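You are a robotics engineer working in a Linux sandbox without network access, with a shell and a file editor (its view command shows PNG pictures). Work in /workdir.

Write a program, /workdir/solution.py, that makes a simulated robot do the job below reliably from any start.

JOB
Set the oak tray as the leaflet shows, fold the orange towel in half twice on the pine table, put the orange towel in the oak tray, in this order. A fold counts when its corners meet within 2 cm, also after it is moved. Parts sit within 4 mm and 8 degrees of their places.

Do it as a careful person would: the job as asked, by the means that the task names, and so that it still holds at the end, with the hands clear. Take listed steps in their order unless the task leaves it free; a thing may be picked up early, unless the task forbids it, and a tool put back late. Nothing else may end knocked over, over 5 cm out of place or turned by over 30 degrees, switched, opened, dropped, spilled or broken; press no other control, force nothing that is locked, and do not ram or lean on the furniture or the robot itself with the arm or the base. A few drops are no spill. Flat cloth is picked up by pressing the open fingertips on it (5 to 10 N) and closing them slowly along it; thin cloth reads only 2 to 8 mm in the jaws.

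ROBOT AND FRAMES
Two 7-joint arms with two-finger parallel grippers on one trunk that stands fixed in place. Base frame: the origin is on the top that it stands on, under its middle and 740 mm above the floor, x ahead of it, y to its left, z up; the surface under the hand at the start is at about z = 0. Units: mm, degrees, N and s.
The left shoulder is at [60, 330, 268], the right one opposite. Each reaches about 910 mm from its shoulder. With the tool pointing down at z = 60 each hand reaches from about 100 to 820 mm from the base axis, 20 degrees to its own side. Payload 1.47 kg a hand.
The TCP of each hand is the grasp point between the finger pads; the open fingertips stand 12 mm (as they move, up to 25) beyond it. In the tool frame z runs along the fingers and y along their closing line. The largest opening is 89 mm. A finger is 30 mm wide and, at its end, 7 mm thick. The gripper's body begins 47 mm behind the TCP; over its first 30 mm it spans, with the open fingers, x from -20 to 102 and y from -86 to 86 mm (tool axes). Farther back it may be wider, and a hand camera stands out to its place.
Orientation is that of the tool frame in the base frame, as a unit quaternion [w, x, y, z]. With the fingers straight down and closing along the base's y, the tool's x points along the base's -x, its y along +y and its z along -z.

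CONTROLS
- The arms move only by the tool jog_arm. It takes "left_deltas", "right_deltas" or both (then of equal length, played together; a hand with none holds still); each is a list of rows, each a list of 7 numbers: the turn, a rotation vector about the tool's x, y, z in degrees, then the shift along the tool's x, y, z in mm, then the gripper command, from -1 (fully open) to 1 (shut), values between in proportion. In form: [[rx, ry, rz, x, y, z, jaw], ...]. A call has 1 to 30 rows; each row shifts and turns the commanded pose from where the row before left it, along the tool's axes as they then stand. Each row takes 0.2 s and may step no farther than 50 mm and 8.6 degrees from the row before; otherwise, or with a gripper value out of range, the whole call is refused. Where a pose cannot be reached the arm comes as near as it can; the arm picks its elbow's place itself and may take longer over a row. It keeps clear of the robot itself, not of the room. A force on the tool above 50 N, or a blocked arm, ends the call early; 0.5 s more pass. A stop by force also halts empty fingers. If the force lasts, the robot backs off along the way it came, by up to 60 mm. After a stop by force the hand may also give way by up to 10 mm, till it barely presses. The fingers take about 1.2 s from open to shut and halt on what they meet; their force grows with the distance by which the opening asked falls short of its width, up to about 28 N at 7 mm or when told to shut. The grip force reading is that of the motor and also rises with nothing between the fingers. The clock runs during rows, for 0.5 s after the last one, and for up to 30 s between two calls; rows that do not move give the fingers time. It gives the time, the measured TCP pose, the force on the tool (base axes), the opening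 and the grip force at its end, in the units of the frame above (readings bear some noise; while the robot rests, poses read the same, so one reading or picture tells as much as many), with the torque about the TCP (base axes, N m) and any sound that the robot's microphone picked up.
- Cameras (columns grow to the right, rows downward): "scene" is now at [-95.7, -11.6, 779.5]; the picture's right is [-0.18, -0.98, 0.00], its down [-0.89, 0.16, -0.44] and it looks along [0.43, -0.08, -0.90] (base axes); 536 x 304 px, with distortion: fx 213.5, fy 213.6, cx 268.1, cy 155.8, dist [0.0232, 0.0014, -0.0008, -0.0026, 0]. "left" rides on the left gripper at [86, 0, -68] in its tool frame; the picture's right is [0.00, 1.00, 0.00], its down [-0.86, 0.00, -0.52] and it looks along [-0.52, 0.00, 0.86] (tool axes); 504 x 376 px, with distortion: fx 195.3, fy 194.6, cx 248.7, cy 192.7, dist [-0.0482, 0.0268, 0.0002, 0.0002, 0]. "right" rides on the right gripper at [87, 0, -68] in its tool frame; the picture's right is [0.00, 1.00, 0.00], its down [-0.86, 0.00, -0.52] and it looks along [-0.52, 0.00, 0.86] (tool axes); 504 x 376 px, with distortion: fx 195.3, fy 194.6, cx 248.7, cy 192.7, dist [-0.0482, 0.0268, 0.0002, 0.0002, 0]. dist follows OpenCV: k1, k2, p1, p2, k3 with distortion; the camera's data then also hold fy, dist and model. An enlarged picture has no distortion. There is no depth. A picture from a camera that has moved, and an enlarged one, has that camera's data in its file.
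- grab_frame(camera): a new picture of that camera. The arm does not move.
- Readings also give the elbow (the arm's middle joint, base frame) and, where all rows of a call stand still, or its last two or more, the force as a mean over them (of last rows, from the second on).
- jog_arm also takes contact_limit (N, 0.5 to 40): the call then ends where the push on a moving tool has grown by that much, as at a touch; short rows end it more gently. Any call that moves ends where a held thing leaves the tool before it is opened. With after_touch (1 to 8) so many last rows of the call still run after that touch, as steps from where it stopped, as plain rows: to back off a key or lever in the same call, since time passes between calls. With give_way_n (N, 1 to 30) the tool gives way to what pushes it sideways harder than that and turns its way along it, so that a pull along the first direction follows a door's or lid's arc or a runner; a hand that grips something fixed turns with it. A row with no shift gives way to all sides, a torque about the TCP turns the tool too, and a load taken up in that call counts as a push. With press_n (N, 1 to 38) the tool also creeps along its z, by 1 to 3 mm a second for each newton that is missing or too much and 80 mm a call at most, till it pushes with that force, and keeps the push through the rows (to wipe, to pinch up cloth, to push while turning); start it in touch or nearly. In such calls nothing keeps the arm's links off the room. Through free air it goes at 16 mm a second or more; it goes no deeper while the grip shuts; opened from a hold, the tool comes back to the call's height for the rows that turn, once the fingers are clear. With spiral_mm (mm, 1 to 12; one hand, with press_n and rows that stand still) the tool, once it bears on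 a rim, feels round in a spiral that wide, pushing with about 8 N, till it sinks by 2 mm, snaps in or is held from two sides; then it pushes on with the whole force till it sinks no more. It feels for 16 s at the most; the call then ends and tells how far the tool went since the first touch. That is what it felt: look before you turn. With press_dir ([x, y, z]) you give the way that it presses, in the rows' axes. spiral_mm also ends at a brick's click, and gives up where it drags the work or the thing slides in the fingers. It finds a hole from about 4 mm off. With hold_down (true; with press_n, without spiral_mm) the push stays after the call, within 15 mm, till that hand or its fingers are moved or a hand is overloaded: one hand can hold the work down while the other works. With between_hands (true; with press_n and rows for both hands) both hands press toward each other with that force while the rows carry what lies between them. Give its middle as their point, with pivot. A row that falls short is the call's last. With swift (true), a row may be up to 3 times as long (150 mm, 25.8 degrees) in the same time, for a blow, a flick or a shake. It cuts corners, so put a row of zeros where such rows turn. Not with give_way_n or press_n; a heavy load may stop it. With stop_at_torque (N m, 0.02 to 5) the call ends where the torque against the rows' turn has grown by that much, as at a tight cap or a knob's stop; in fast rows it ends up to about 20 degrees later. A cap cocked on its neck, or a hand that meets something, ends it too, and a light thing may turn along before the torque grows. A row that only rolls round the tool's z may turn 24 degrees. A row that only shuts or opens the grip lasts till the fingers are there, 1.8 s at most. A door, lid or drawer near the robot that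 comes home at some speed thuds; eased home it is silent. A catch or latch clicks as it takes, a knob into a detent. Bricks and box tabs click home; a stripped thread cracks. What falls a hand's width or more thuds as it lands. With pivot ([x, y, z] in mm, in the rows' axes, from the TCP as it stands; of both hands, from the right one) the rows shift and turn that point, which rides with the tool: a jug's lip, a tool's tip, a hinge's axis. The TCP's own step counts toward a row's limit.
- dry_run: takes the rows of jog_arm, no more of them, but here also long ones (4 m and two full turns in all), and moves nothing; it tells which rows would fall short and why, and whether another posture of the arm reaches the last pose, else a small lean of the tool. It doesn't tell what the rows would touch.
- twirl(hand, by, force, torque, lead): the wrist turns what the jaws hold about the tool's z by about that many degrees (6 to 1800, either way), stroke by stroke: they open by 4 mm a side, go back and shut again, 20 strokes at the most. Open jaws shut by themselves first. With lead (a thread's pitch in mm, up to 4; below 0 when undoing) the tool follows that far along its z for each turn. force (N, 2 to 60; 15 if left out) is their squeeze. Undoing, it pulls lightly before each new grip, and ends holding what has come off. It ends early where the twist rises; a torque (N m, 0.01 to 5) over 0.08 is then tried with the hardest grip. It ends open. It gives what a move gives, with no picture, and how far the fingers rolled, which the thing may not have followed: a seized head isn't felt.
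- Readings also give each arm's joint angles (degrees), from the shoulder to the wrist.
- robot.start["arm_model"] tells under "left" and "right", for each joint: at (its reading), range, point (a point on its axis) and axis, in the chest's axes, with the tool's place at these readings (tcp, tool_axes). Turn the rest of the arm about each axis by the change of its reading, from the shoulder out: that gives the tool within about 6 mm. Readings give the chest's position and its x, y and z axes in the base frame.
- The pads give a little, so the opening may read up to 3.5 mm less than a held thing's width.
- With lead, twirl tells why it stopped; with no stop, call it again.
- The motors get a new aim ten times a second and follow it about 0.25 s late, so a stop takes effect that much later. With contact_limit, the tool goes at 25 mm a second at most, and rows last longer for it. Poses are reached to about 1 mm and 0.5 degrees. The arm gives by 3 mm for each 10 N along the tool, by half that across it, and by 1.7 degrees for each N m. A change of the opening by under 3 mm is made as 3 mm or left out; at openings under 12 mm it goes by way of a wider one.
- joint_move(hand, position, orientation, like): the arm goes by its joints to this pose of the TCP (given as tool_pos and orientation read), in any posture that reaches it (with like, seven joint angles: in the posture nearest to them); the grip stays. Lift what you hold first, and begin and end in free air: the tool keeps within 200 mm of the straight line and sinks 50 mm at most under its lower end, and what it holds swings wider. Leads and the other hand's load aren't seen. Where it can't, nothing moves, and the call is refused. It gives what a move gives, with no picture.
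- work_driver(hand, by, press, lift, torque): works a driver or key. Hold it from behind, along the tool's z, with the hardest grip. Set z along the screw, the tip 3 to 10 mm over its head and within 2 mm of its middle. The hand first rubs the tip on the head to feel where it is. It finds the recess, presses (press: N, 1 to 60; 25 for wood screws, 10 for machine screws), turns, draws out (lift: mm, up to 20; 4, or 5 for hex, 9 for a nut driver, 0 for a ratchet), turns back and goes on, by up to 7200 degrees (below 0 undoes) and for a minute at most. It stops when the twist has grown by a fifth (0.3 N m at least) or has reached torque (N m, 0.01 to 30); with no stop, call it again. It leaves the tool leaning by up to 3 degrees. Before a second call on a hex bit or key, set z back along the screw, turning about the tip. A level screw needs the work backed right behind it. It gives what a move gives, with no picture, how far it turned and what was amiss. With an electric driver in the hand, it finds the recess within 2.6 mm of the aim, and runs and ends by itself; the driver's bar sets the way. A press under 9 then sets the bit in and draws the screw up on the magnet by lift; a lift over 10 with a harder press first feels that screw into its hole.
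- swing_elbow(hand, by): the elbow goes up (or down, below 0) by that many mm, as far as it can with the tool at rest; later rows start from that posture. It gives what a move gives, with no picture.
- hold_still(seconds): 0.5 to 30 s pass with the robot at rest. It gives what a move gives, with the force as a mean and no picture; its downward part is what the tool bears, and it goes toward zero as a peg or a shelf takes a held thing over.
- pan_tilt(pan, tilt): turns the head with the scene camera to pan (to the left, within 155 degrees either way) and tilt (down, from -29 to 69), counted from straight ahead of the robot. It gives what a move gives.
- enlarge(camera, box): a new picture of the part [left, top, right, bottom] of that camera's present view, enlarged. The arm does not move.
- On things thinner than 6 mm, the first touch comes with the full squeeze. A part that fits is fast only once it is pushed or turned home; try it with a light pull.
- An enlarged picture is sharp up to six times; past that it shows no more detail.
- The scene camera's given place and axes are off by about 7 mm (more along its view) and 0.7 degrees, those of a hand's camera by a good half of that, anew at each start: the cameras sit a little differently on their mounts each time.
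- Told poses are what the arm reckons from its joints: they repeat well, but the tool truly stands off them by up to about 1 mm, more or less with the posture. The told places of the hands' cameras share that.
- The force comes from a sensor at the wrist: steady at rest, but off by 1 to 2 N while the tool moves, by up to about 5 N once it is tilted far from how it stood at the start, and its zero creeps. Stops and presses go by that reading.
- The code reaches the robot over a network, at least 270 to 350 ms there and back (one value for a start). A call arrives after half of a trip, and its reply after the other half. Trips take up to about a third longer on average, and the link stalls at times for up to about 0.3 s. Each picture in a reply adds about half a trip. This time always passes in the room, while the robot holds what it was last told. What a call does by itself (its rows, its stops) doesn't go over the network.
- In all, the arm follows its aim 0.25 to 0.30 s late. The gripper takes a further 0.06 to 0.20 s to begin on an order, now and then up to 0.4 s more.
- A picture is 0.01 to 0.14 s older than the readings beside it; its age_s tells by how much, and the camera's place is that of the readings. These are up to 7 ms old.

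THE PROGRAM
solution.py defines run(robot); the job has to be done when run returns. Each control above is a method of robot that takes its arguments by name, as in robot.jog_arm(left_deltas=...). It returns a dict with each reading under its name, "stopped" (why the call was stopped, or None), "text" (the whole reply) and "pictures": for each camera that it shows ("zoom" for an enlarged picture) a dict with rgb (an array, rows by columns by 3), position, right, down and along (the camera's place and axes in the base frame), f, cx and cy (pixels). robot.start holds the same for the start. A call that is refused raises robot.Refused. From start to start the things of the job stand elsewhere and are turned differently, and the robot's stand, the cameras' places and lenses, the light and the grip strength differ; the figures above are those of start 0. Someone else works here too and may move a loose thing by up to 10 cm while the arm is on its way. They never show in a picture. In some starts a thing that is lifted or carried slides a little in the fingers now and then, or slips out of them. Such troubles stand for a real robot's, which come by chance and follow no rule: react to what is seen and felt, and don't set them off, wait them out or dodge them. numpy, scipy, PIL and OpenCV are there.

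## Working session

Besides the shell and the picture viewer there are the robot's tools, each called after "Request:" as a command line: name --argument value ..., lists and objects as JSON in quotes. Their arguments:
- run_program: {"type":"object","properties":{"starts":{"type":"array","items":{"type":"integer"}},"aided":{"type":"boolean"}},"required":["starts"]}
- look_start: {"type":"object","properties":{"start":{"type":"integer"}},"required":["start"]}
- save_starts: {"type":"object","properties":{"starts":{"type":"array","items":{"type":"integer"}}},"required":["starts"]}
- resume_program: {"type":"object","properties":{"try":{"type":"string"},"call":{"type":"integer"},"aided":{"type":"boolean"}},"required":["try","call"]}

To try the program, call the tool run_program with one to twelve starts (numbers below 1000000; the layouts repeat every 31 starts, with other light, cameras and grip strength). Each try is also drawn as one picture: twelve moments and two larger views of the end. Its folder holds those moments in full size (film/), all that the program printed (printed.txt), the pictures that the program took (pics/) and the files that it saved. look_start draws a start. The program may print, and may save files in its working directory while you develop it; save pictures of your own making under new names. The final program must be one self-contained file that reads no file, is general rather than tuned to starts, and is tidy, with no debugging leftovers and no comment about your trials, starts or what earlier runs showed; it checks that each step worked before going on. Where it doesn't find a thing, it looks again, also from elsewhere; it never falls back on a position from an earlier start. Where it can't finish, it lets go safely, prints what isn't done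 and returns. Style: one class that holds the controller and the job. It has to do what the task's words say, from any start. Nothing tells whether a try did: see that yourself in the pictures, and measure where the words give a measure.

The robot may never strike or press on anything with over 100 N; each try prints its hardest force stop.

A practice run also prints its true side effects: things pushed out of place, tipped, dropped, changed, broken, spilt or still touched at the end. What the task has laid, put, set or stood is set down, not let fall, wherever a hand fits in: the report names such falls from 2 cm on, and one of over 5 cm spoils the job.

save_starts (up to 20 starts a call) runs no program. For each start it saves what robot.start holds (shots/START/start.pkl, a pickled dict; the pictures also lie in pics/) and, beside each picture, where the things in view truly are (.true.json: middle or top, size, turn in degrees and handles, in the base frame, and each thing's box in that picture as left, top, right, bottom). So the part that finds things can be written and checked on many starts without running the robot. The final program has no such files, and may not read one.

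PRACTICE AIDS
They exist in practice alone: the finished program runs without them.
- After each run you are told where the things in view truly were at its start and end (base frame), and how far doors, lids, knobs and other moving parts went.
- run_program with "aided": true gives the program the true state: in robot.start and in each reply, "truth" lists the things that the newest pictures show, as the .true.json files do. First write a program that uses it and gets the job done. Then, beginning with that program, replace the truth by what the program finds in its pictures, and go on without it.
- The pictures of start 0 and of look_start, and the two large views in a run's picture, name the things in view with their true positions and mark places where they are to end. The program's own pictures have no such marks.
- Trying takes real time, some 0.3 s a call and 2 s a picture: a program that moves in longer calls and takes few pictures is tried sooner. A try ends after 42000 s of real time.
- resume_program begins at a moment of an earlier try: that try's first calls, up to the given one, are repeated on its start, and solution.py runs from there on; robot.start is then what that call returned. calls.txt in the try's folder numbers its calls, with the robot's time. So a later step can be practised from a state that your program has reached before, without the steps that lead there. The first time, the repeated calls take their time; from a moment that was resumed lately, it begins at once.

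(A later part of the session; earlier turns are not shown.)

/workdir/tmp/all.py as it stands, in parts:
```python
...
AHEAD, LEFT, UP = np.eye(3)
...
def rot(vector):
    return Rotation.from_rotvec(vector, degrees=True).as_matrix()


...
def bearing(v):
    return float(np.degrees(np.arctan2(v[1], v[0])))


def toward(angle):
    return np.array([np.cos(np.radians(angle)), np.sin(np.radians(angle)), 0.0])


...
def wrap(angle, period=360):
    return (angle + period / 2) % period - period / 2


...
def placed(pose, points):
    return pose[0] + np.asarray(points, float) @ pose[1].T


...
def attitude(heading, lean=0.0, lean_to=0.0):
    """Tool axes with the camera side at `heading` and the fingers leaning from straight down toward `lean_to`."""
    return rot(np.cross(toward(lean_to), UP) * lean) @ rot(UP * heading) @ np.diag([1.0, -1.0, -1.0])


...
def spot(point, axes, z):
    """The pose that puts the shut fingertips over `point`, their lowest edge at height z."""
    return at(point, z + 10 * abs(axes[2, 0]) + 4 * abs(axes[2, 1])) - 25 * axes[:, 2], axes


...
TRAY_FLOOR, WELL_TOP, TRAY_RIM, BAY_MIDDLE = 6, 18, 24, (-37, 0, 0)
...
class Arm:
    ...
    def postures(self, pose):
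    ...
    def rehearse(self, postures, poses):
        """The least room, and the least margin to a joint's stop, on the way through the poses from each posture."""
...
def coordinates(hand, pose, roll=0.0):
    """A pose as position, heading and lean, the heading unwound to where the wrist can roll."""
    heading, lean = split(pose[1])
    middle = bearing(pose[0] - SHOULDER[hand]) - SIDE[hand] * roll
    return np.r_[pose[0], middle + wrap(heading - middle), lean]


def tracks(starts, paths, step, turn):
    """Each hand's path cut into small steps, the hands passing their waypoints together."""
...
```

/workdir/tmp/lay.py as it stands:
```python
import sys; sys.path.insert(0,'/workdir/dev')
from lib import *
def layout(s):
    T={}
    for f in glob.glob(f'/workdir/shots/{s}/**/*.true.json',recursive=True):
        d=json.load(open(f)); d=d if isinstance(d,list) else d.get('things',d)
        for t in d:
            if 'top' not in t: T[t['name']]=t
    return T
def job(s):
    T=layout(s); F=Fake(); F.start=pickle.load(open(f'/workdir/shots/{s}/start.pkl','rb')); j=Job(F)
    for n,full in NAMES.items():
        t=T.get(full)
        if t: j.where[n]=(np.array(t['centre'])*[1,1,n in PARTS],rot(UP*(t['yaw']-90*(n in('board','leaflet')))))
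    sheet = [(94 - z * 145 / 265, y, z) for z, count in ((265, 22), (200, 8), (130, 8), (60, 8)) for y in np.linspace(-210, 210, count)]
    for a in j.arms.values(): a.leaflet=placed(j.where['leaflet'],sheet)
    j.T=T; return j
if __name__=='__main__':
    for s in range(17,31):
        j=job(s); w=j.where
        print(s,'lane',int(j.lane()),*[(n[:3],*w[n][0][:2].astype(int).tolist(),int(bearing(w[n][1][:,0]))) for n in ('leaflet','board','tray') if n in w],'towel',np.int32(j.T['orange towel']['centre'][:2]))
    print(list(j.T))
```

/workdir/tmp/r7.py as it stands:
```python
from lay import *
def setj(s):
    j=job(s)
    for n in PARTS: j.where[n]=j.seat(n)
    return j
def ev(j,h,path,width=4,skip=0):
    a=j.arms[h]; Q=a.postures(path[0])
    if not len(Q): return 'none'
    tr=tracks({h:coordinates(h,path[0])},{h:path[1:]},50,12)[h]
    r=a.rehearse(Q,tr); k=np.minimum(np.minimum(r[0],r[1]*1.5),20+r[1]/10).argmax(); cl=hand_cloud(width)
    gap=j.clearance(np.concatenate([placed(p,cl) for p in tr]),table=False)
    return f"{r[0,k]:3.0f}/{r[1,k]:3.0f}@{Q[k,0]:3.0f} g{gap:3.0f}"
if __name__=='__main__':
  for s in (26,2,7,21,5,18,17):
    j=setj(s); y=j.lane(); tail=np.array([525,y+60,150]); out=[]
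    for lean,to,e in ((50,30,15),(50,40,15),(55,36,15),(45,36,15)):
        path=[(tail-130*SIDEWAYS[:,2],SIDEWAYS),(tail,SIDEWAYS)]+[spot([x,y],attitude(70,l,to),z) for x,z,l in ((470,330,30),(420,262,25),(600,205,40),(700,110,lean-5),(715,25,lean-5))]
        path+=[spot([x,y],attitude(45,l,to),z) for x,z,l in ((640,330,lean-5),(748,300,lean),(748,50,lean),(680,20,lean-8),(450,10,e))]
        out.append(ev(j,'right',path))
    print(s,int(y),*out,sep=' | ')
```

```bash
cd /workdir; cat > tmp/r47.py <<'E'
from r7 import *
def m(j,h,p):
    a=j.arms[h]; Q=a.postures(p[0])
    return int(a.rehearse(Q,tracks({h:coordinates(h,p[0])},{h:p[1:]},50,12)[h]).min(0).max()) if len(Q) else -99
if __name__=='__main__':
 for s in (0,2,4,5,8,11,14,17,18,19,22,23,27,30):
  j=setj(s); tray=j.where['tray']; B=placed(tray,BAY_MIDDLE); along=wrap(bearing(tray[1][:,0])+45,180)-45; end=B+rot(UP*along)@[52,-68,0]; out=[]
  for hang in (42,55):
    for k in (1,.75,.5,.25,0):
      A=lambda t:attitude(along+25*t*k,40+(hang-40)*t,along+90-65*t*k)
      out.append(m(j,'right',[spot(end-b*toward(along-65),A(t),z) for b,z,t in ((215,305,1),(230,235,1),(165,185,.85),(70,108,.5),(20,51,.2),(0,23,0))]))
  print(s,B[:2].astype(int),out)
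E
cd tmp; python3 r47.py
```

```text
0 [ 560 -296] [-8, -6, -4, -3, -2, -11, -8, -7, -7, -5]
2 [ 577 -251] [-4, -2, 0, 0, 1, -80, -5, -4, -4, -2]
4 [ 576 -217] [-99, -11, -9, -8, -8, -99, -14, -11, -11, -9]
5 [ 568 -180] [-99, -17, -16, -14, -14, -99, -20, -17, -17, -16]
8 [ 567 -196] [-99, -29, -26, -26, -25, -99, -57, -27, -27, -26]
11 [ 563 -223] [-77, -5, -4, -3, -4, -80, -8, -8, -7, -4]
14 [ 569 -210] [-75, 2, 3, 4, 5, -74, -1, 0, 0, 1]
17 [ 571 -156] [-99, -41, -16, -15, -14, -99, -60, -19, -17, -16]
18 [ 558 -172] [-99, -10, -9, -8, -8, -99, -13, -12, -11, -10]
19 [ 577 -170] [-99, -15, -14, -12, -11, -99, -56, -15, -15, -13]
22 [ 562 -121] [-99, -99, -24, -23, -23, -99, -61, -25, -25, -24]
23 [ 560 -223] [-1, 5, 6, 7, 8, -71, 0, 0, 1, 3]
27 [ 594 -122] [-99, -99, -40, -24, -23, -99, -99, -26, -25, -24]
30 [ 575 -231] [-99, -8, -6, -5, -5, -99, -10, -12, -8, -5]
```

```bash
cd /workdir; ls; wc -l src/*.py; cat src/0_geometry.py
```

```text
__pycache__
dev
pics
runs
shots
solution.py
src
start0
tmp
  159 src/0_geometry.py
  333 src/1_vision.py
   88 src/2_cloth.py
   88 src/3_arm.py
  296 src/4_control.py
  243 src/5_tray.py
  367 src/6_towel.py
 1574 total
"""Sets the oak tray as the leaflet shows, folds the orange towel twice and lays it in the tray.

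Lengths are mm, angles degrees. A pose is a pair (position, axes) in the base frame.
"""
import contextlib
import itertools

import cv2
import numpy as np
from scipy.ndimage import gaussian_filter1d, minimum_filter1d
from scipy.optimize import least_squares
from scipy.signal import correlate
from scipy.spatial import KDTree
from scipy.spatial.transform import Rotation

SHOULDER = {"left": np.array([60.0, 330.0, 268.0]), "right": np.array([60.0, -330.0, 268.0])}
SIDE = {"left": -1, "right": 1}
FULL_OPEN = 88.8
TOWEL = 395, 275
AHEAD, LEFT, UP = np.eye(3)


class Setback(Exception):
    """A step did not work; it may be tried again."""


# ---------------------------------------------------------------- geometry

def other(hand):
    return "left" if hand == "right" else "right"


def rot(vector):
    return Rotation.from_rotvec(vector, degrees=True).as_matrix()


def rotvec(matrix):
    return Rotation.from_matrix(matrix).as_rotvec(degrees=True)


def norm(v):
    return np.linalg.norm(v, axis=-1)


def unit(v):
    return np.asarray(v, float) / np.maximum(norm(v), 1e-9)[..., None]


def bearing(v):
    return float(np.degrees(np.arctan2(v[1], v[0])))


def toward(angle):
    return np.array([np.cos(np.radians(angle)), np.sin(np.radians(angle)), 0.0])


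def angle_between(a, b):
    return np.degrees(np.arccos(np.clip((unit(a) * unit(b)).sum(-1), -1, 1)))


def swing(a, b):
    """The shortest rotation vector that takes direction a to b."""
    return unit(np.cross(a, b)) * angle_between(a, b)


def wrap(angle, period=360):
    return (angle + period / 2) % period - period / 2


def at(p, z):
    return np.array([p[0], p[1], z], float)


def placed(pose, points):
    return pose[0] + np.asarray(points, float) @ pose[1].T


def within(pose, points):
    return (np.asarray(points, float) - pose[0]) @ pose[1]


def compose(outer, inner):
    return placed(outer, inner[0]), outer[1] @ inner[1]


def inverse(pose):
    return -pose[0] @ pose[1], pose[1].T


def raised(pose, by):
    return pose[0] + by * UP, pose[1]


def attitude(heading, lean=0.0, lean_to=0.0):
    """Tool axes with the camera side at `heading` and the fingers leaning from straight down toward `lean_to`."""
    return rot(np.cross(toward(lean_to), UP) * lean) @ rot(UP * heading) @ np.diag([1.0, -1.0, -1.0])


def carrying(along, lean, share):
    """Tool axes that hold the folded towel by its corners, from lying (share 0) to hanging (share 1)."""
    return attitude(along + 25 * share, lean + (42 - lean) * share, along + 90 - 65 * share)


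def outstretched(rise, lean, heading=0.0):
    """Tool axes with the fingers leaning to the left and then raised toward the front."""
    return rot(UP * heading) @ rot(LEFT * -rise) @ attitude(0, lean, 90)


def split(axes):
    """The heading of tool axes and their lean as a rotation vector."""
    lean = swing(-UP, axes[:, 2])
    return bearing(rot(-lean) @ axes[:, 0]), lean


def tip_length(width):
    """How far the fingertips stand beyond the TCP at this opening."""
    return float(np.interp(width, [0, 20, 30, 40, 50, 70, FULL_OPEN], [24.5, 25.1, 24.8, 24.1, 22.7, 18.6, 12.1]))


def spot(point, axes, z):
    """The pose that puts the shut fingertips over `point`, their lowest edge at height z."""
    return at(point, z + 10 * abs(axes[2, 0]) + 4 * abs(axes[2, 1])) - 25 * axes[:, 2], axes


def ring(z, x, y=None, corner=None):
    """A circle of radius x, or a rounded rectangle with half sides x and y, at height z."""
    y, corner = (x, x) if y is None else (y, corner)
    angles = np.radians(np.arange(5, 360, 10))
    c, s = np.cos(angles), np.sin(angles)
    return np.c_[np.sign(c) * (x - corner) + corner * c, np.sign(s) * (y - corner) + corner * s, np.full(36, z)]


def along_loop(loop, count):
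    """Evenly spaced points round a closed polygon, and its direction at each."""
    sides = np.roll(loop, -1, 0) - loop
    ends = np.cumsum(norm(sides))
    marks = (np.arange(count) + 0.5) * ends[-1] / count
    i = np.searchsorted(ends, marks)
    return loop[i] + sides[i] - unit(sides[i]) * (ends[i] - marks)[:, None], unit(sides[i])


def hand_pieces(width):
    """Convex pieces of the fingers and the gripper's body, in tool axes."""
    tip, half = tip_length(width), width / 2
    pad = [(x, half + y, tip - back) for back, wide, thick in ((0, 10, 7), (30, 15, 14))
           for x in (-wide, wide) for y in (0, thick)]
    link = pad[4:] + [(x, y, -47) for x in (-17, 17) for y in (0.7 * half, 0.5 * half + 64)]
    body = list(itertools.product((-20, 40), (-60, 60), (-47, -77)))
    return [np.array(piece) * [1, side, 1] for piece in (pad, link) for side in (1, -1)] + [np.array(body, float)]


def hand_cloud(width):
    """Points spread through the fingers, the gripper's body, the camera and the wrist, in tool axes."""
    rest = [((40, 102), (-22, 22), (-47, -95)), ((-42, 42), (-42, 42), (-105, -200))]
    pieces = hand_pieces(width) + [np.array(list(itertools.product(*spans))) for spans in rest]
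    return np.concatenate([np.linspace(a, b, 4) for piece in pieces for a, b in itertools.combinations(piece, 2)])


SIDEWAYS = attitude(80, 75, 80)
```

```bash
cd /workdir; cat src/6_towel.py
```

```text
    # ------------------------------------------------------------ handling the towel

    def lane(self):
        """The y from which the table is free for the towel, to the left of the tray."""
        return placed(self.where["tray"], SHAPES["tray"].points)[:, 1].max() + 62

    def look_down(self, hand, middle, z):
        """Two views of a spot, from opposite sides and from as nearly above it as the arm gets."""
        out = bearing(at(middle, 0) - SHOULDER[hand]) / 2
        headings = sorted((out - 80, out + 80), key=lambda heading: abs(heading - self.here(hand)[3]))
        self.rise(hand, 150)
        self.opening[hand] = FULL_OPEN
        for over in np.linspace(at(middle, z), [530, -330 * SIDE[hand], 300], 7):
            path = [(over + 0.1 * z * toward(heading), attitude(heading)) for heading in headings]
            if self.plan(hand, path)[0] > 2:
                break
        self.ready(hand, path)
        views = [self.look(hand)]
        self.move(hand, path[1])
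        return views + [self.look(hand)]

    def see_towel(self):
        """The outline of the towel on the table, seen from above its middle."""
        self.park("right")
        lane = self.lane()
        for middle in ((565, lane + 195, 0), (520, lane + 80, 0), (520, lane + 380, 0)):
            with contextlib.suppress(Setback):
                for _ in range(2):
                    over = np.clip(middle, [430, lane + 60, 0], [620, 450, 0])
                    outline = Outline(self.look_down("left", over, 300), 4, self.bare_table())
                    self.cloth, middle = outline.inside, outline.middle
                    if norm(middle - over) < 110:
                        break
                return outline
        raise Setback("the towel is not to be found")

    def pinch(self, spots, width, then):
        """Presses the open fingertips on the cloth at each hand's point and heading, gathers it and lifts a little."""
        poses = {}
        for hand, (point, heading) in spots.items():
            self.rise(hand, 100)
            self.opening[hand] = width
            leaning = [spot(point, attitude(heading, lean, heading), 0) for lean in (0, 12, -12, 24, -24)]
            paths = [[raised(pose, 90), pose, raised(pose, 90), *then[hand]] for pose in leaning]
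            path = max(paths, key=lambda path: min(self.plan(hand, path)[0], 6))
            self.ready(hand, path)
            poses[hand] = path[1]
        self.follow({hand: [raised(pose, spots[hand][0][2] + 5)] for hand, pose in poses.items()}, step=30)
        rows = [[0] * 6 + [jaw] for jaw in [self.jaw(hand)] * 5 + np.linspace(self.jaw(hand), 1, 7).tolist()]
        self.call("jog_arm", **{hand + "_deltas": rows for hand in spots}, press_n=6)
        self.grip(spots, 0)
        self.follow({hand: [raised(pose, 25)] for hand, pose in poses.items()}, step=15)
        if min(map(self.width, spots)) < 1:
            raise Setback("the jaws did not get the towel")

    def sweep(self, hand, y, heading, stops):
        """A path of the fingertips by x, height and lean; the right hand, which reaches across, leans more."""
        share, lean_to = (1, 33) if hand == "right" else (0.75, 0)
        return [spot([x, y], attitude(heading * SIDE[hand], share * lean, lean_to), z) for x, z, lean in stops]

    def over_edge(self, hand, y, heading, drop, end):
        """The way out over the table's far edge with a hanging cloth, down, and back, which draws it out flat."""
        stops = (-90, drop + 50, 45), (34, drop + 30, 54), (36, 50, 54), (-50, 22, 45)
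        return self.sweep(hand, y, heading, [(self.edge + x, z, lean) for x, z, lean in stops] + [(end, 10, 22)])

    def pull_taut(self, pose):
        """Moves the left hand toward a pose till the cloth between the hands is taut. Gives its fingertips' y."""
        self.move("left", pose, contact_limit=3.5)
        return placed(self.pose("left"), 25 * UP)[1]

    def leave(self, hands, width):
        """Lets go of a cloth that was drawn toward the robot, and backs away from it."""
        self.grip(hands, width)
        paths = {}
        for hand in hands:
            position, axes = self.pose(hand)
            outward = -6 * SIDE[hand] * (len(hands) - 1)
            paths[hand] = [(position + shift, axes) for shift in ([-12, outward, 18], [20 * (position[0] < 500), 0, 130])]
        self.follow(paths)

    def put_towel_down(self):
        """Lays down what the hands hold of the towel, so that the held corners stand out, and lets go."""
        holding = [hand for hand in SIDE if self.opening[hand] == 0 and self.width(hand) > 1]
        for hand in SIDE:
            if hand not in holding and self.opening[hand] < FULL_OPEN:
                with contextlib.suppress(Setback):
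                    self.leave([hand], max(self.opening[hand], 50))
                    self.opening[hand] = FULL_OPEN
                    self.park(hand)
        if not holding:
            return
        tips = {hand: placed(self.pose(hand), 25 * UP) for hand in holding}
        height = max(300, *(tip[2] for tip in tips.values()))
        lanes = {"right": self.lane() + 70, "left": max(self.lane() + 200, 250)}
        if len(holding) == 2:
            lanes = {"right": self.lane(), "left": self.lane() + min(norm(tips["left"] - tips["right"]), 420)}
        for end in (450, 500, 550) if any(tip[2] > 60 or tip[0] > self.edge - 70 for tip in tips.values()) else ():
            stops = (620, height, 42), (end + 70, 112, 32), (end, 12, 25)
            paths = {hand: self.sweep(hand, lanes[hand], 70, stops) for hand in holding}
            with contextlib.suppress(Setback):
                for hand, path in paths.items():
                    self.ready(hand, [raised(self.pose(hand), 30), *path], sway=60)
                self.follow(paths, step=30)
                break
        with contextlib.suppress(Setback):
            self.leave(holding, 50)

    # ------------------------------------------------------------ spreading the towel

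    def best_tip(self, outline):
        """The corner to lift by: a sharp one toward the near right that lies free and has not been missed before."""
        def drawback(tip):
            point, _, angle = tip
            cramped = min(SHAPES[name].distance(self.where[name], at(point, 4)) for name in ("tray", "board")) < 25
            misses = sum(norm(point - missed) < 30 for missed in self.missed)
            return abs(angle - 70) + 0.5 * point @ toward(30) + 150 * (misses + cramped + 2 * (point[0] > self.edge - 25))

        return min(outline.tips() or [(outline.middle, 0, 0)], key=drawback)

    def see_tail(self, near):
        """The lowest corner of the hanging towel, if the right hand sees it from the side."""
        views = []
        for aside in (70, -35):
            position = at(near + aside * SIDEWAYS[:, 1] - 150 * SIDEWAYS[:, 2], max(near[2], 150))
            self.move("right", (position, SIDEWAYS))
            views.append(self.look("right"))
            for name in ("tray", "board", "pink"):
                views[-1].hide(placed(self.where[name], SHAPES[name].points))
        return lowest_corner(views)

    def catch_tail(self, top, heading):
        """Brings the hanging towel's lowest corner before the right hand, which takes it. Gives the hands' distance."""
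        near = at(top - [15, 50, 0], 150)
        self.opening["right"] = FULL_OPEN
        self.ready("right", [(at(near - 150 * SIDEWAYS[:, 2], 190), SIDEWAYS), (near, SIDEWAYS), self.diagonal(0, False)["right"][0]])
        for attempt in range(14):
            tail, held = self.see_tail(near), placed(self.pose("left"), 20 * UP)
            tail = at(held, 260) if tail is None else tail
            if norm((tail - held)[:2]) > 140 or tail[2] < 90:
                continue
            sink = min(tail[2] - 160, top[2] - 370) * (tail[2] > 205)
            side = wrap(bearing(tail - held) + 75)
            turn = np.clip(heading + np.clip(side, -25, 25) - side, -185, 10) - heading
            turn *= abs(turn) > 25 and norm((tail - held)[:2]) > 30 and attempt < 8
            if sink > 10 or turn:
                top, heading = top - sink * UP, heading + turn
                self.move("left", (top, attitude(heading, 35, -20)), step=25)
                self.call("hold_still", seconds=1)
                tail = at(held, -sink) + rot(UP * turn) @ (tail - at(held, 0))
            elif norm(tail - near) < 10 + 2 * attempt:
                catch = tail + 6 * UP - 14 * SIDEWAYS[:, 2]
                self.move("right", (catch - 70 * SIDEWAYS[:, 2], SIDEWAYS), (catch, SIDEWAYS), step=25)
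                self.grip(["right"], 0)
                if self.width("right") > 1:
                    return norm(held - tail)
                self.grip(["right"], FULL_OPEN)
                self.move("right", (catch - 100 * SIDEWAYS[:, 2], SIDEWAYS))
            near = tail
        raise Setback("the jaws did not get the hanging corner")

    def diagonal(self, span, backward):
        """The way to lay the towel down by its diagonal: slantwise, so that the other corners trail behind."""
        stops = (440, 320, 33), (420, 240, 33), (450, 188, 33), (620, 112, 38), (700, 25, 42)
        if backward:
            stops = (560, 320, 38), (680, 240, 45), (650, 188, 42), (520, 112, 30), (445, 25, 22)
        return {hand: self.sweep(hand, min(self.lane(), 0) + 0.95 * apart, 70, stops[:1])
                + self.sweep(hand, self.lane() + apart, 70, stops[1:]) for hand, apart in (("left", span), ("right", 0))}

    def take_diagonal(self, outline):
        """Lifts the towel by a corner and catches the opposite one, which hangs lowest. Gives their distance."""
        heading = -105
        top = np.array([535, max(self.lane() + 60, 40), 610]), attitude(heading, 35, -20)
        point, inward, _ = self.best_tip(outline)
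        self.missed.append(point)
        self.pinch({"left": (point + 3 * len(self.missed) * toward(inward), inward)}, 46,
                   {"left": [top, *self.diagonal(450, False)["left"]]})
        self.missed.clear()
        self.move("left", raised(self.pose("left"), 190), top, step=40)
        return self.catch_tail(top[0], heading)

    def lay_diagonal(self, span, backward):
        """Lays the towel down, folded along its diagonal. The right hand keeps its corner."""
        paths = self.diagonal(span, backward)
        self.follow({hand: path[:1] for hand, path in paths.items()}, step=35)
        self.ready("right", paths["right"] + self.over_edge("right", self.lane(), 45, 280, 450), sway=50)
        self.ready("left", paths["left"], sway=50)
        self.follow({hand: path[1:] for hand, path in paths.items()}, step=25)
        self.move("left", raised(self.pose("left"), -15))
        self.grip(["left"], 50)
        position, axes = self.pose("left")
        self.move("left", (position + [0, 25, 30], axes), (position + [0, 25, 110], axes))

    def take_long_edge(self, span, backward):
        """The left hand takes the corner that shares a long edge with the right's, and both draw the towel out."""
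        expected = np.array([650 if backward else 500, self.lane() + 0.67 * span, 0])
        outline = Outline(self.look_down("left", [np.clip(expected[0], 530, 600), expected[1]], 230), 4, self.bare_table())
        tips = [tip for tip in outline.tips() if norm(tip[0] - expected) < 100 and tip[2] < 112]
        if not tips:
            self.leave(["right"], 50)
            raise Setback("the towel's next corner does not show")
        point, inward, _ = min(tips, key=lambda tip: norm(tip[0] - expected))
        self.draw_flat({"left": (point, inward)})

    def draw_flat(self, corners):
        """Takes up the corners, pulls the long edge between the hands taut and draws the towel out flat."""
        def way(hand, apart):
            return self.over_edge(hand, self.lane() + apart, 45, 280, 445)

        self.pinch(corners, 46, {"left": way("left", 390), "right": way("right", 0)})
        self.follow({hand: [raised(self.pose(hand), 70), way(hand, apart)[0]] for hand, apart in (("left", 330), ("right", 0))},
                    step=35)
        self.ready("right", way("right", 0), sway=60)
        apart = self.pull_taut(way("left", 425)[0]) - 8 - self.lane()
        if not -65 < apart - TOWEL[0] < 15:
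            raise Setback("the hands do not hold the ends of a long edge")
        self.follow({"left": way("left", apart), "right": way("right", 0)}, step=25)
        self.leave(SIDE, 45)

    def spread(self):
        """Gets the towel to lie open and flat, and gives its outline.

        It opens only if the flap with the next corner lies on top. Where it stays doubled, it is laid the other way.
        """
        drawn, backward = 0, False
        for _ in range(16):
            outline = self.see_towel()
            tips = [outline.corner(90, *signs) for signs in ((-1, 1), (1, 1), (1, -1), (-1, -1))]
            sides = [norm(tips[i][0] - tips[i - 3][0]) - TOWEL[i % 2] for i in range(4)]
            square, share = [62 < tip[2] < 116 for tip in tips], outline.area / np.prod(TOWEL)
            if share > 0.92 and all(square) and -28 < min(sides[0] + 12, *sides[1:]) <= max(sides) < 15:
                return outline
            try:
                if drawn < 2 and share > 0.75 and all(square[:2]) and -45 < sides[0] < 5:
                    drawn = 2
                    self.draw_flat({"right": tips[0][:2], "left": tips[1][:2]})
                    continue
                drawn, backward = 0, backward != (drawn == 1 and share < 0.65)
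                span = self.take_diagonal(outline)
                if span < 395:
                    raise Setback("the hands do not hold opposite corners")
                self.lay_diagonal(span, backward)
                self.take_long_edge(span, backward)
                drawn = 1
            except Setback as setback:
                print(f"Trying again: {setback}")
                self.put_towel_down()
        raise Setback("the towel does not lie flat")

    # ------------------------------------------------------------ folding the towel and putting it in the tray

    def fold_lengthwise(self, outline):
        """Lifts the flat towel by the middles of its short edges, so that it folds, and draws it onto the table.

        The first draw shows how far the corners trail; after the second they stand just over the table's far edge.
        """
        def way(hand, y, end=self.edge - 135):
            return self.over_edge(hand, y, 90, 130, end)

        middles = {hand: (outline.corner(90, -side, 1)[0] + outline.corner(90, -side, -1)[0]) / 2 for hand, side in SIDE.items()}
        along = bearing(middles["left"] - middles["right"])
        ends = {hand: outline.points[norm(outline.points - middles[hand]).argmin()] + 15 * side * toward(along)
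                for hand, side in SIDE.items()}
        y = {"right": max(40, self.lane() - 34)}
        y["left"] = y["right"] + norm(ends["left"] - ends["right"]) - 4
        self.pinch({hand: (ends[hand], along + 180 * (hand == "left")) for hand in SIDE}, 50, {hand: way(hand, y[hand]) for hand in SIDE})
        self.follow({hand: [raised(self.pose(hand), 70), way(hand, y[hand])[0]] for hand in SIDE}, step=25)
        y["left"] = self.pull_taut(way("left", y["left"] + 45)[0]) - 5
        self.follow({hand: way(hand, y[hand]) for hand in SIDE}, step=25)
        trail = {}
        for hand, side in SIDE.items():
            held = placed(self.pose(hand), 25 * UP)
            tips = [tip[0] - held for tip in Outline([self.look(hand)], 8, self.bare_table()).tips()]
            trail[hand] = min(tips, key=lambda tip: norm(tip - [135, -15 * side, 0]), default=[0])[0]
        if not all(105 < length < 138 for length in trail.values()):
            raise Setback("the corners of the first fold do not meet")
        self.follow({hand: way(hand, y[hand], self.edge + 27 - trail[hand]) for hand in SIDE}, step=25)
        self.leave(SIDE, 40)
        self.park("right")
        return Outline(self.look_down("left", [self.edge - 120, y["right"] + 180], 300), 8, self.bare_table())

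    def corner_way(self, hand, corner, out=0):
        """The way to corners that overhang the table, on which one finger comes under them from the side."""
        side = SIDE[hand]
        axes = outstretched(16, 42 * side)
        origin = np.array([self.edge + 20 + out, corner[1], 0]) - 25 * axes[:, 2]
        gap = SHAPES["tray"].distance(self.where["tray"], placed((origin + 36 * side * LEFT, axes), hand_cloud(84))).min()
        stops = (-70, -30, 138), (0, 0, 63), (0, 25, -6), (0, 44, -6)
        return [(origin + [x + max(0, 2 - gap), side * y, z], axes) for x, y, z in stops]

    def take_corners(self, hand, corner, layers, then):
        """Takes a stack of overhanging corners by its faces, so that they stay together."""
        self.opening[hand] = 84
        self.ready(hand, self.corner_way(hand, corner) + then, least=-3)
        for out in (0, 4, 8):
            _, over, *under = self.corner_way(hand, corner, out)
            self.move(hand, over)
            if not self.move(hand, *under, contact_limit=6):
                break
        self.grip_on_the_way(hand, 40, [0, -8 * SIDE[hand], 29])
        position, axes = self.pose(hand)
        self.move(hand, (position - 8 * AHEAD, axes), step=6)
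        self.grip([hand], 0)
        if self.width(hand) < 1.9 * layers:
            raise Setback("the jaws did not get all the corners")

    def fold_across(self, strip):
        """Turns the strip's left corners over onto its right ones, like a page.

        They go low at first, so that the whole end tips over, and then in a taut arc, so that it doesn't drag.
        """
        start, goal = (strip.corner(90, side, -1)[0] for side in (1, -1))
        turn = [spot([self.edge + x, goal[1] + share * (start[1] - goal[1]) + y], outstretched(*angles), z)
                for x, share, y, z, *angles in self.PAGE_TURN]
        self.take_corners("left", start, 2, turn)
        self.move("left", *turn[:-2], step=20)
        self.grip_on_the_way("left", 36, [0, -12, 0])
        self.move("left", *turn[-2:], step=15)
        packet = Outline(self.look_down("left", [self.edge - 120, goal[1] + 115], 220), 12, self.bare_table())
        self.cloth = packet.inside
        return packet

    def bay_ways(self):
        """The ways to lay the hanging towel into the tray's bay, toward either end of it, that keep clear of the parts."""
        tray = self.where["tray"]
        stops = (235, 305, 1), (235, 235, 1), (165, 185, 0.85), (70, 108, 0.5), (20, 51, 0.2), (0, 23, 0)
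        for along in bearing(tray[1][:, 0]) + np.array([180, 0]):
            end = placed(tray, BAY_MIDDLE) + rot(UP * along) @ [52, -68, 0]
            for lean in (40, 32, 24, 16):
                way = [spot(end - back * toward(along - 65), carrying(along, lean, share), z) for back, z, share in stops]
                if self.clearance(np.concatenate([placed(pose, hand_cloud(30)) for pose in way[-2:]])) > 4:
                    yield way
                    break

    def lay_in_tray(self, packet):
        """Carries the folded towel by all four corners and lays it in the tray's bay."""
        corner = packet.corner(90, -1, -1)[0]
        lift = [spot([self.edge + x, corner[1] + y], carrying(0, 40, share), z)
                for x, y, z, share in ((-10, 42, 75, 0.3), (-70, 75, 185, 0.75), (-140, 100, 305, 1))]
        self.park("left")
        self.take_corners("right", corner, 4, lift)
        self.move("right", *lift, step=25)
        self.cloth = np.zeros((0, 3))
        way = max(self.bay_ways(), key=lambda way: min(self.plan("right", way, 60)[0], 0), default=None)
        if way is None:
            raise Setback("there is no room in the tray")
        self.ready("right", way, sway=60, least=-10)
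        self.move("right", *way[1:], step=20)
        self.grip(["right"], 30)
        position, axes = self.pose("right")
        self.move("right", *[(position + rot(UP * split(axes)[0]) @ shift, axes) for shift in ([14, -24, 20], [20, -40, 150])],
                  step=15)

    def see_bay(self):
        """The outline of what lies of the towel in and on the tray."""
        self.park("left")
        views = self.look_down("right", placed(self.where["tray"], BAY_MIDDLE), 200)
        return Outline(views, 22, SHAPES["tray"].distance(self.where["tray"], Outline.SPOTS + 4 * UP) < 40, 0.72)

    def out_of_tray(self):
        """Brings the towel back from the tray to the table."""
        middle = placed(self.where["tray"], BAY_MIDDLE)
        heading = wrap(bearing(self.where["tray"][1][:, 0]) - 45, 180) + 45
        path = [spot(middle, attitude(heading), 290), self.sweep("right", self.lane() + 60, 80, [(560, 290, 25)])[0]]
        self.pinch({"right": (at(middle, 21), heading)}, 70, {"right": path})
        self.move("right", *path, step=25)
        self.put_towel_down()
```

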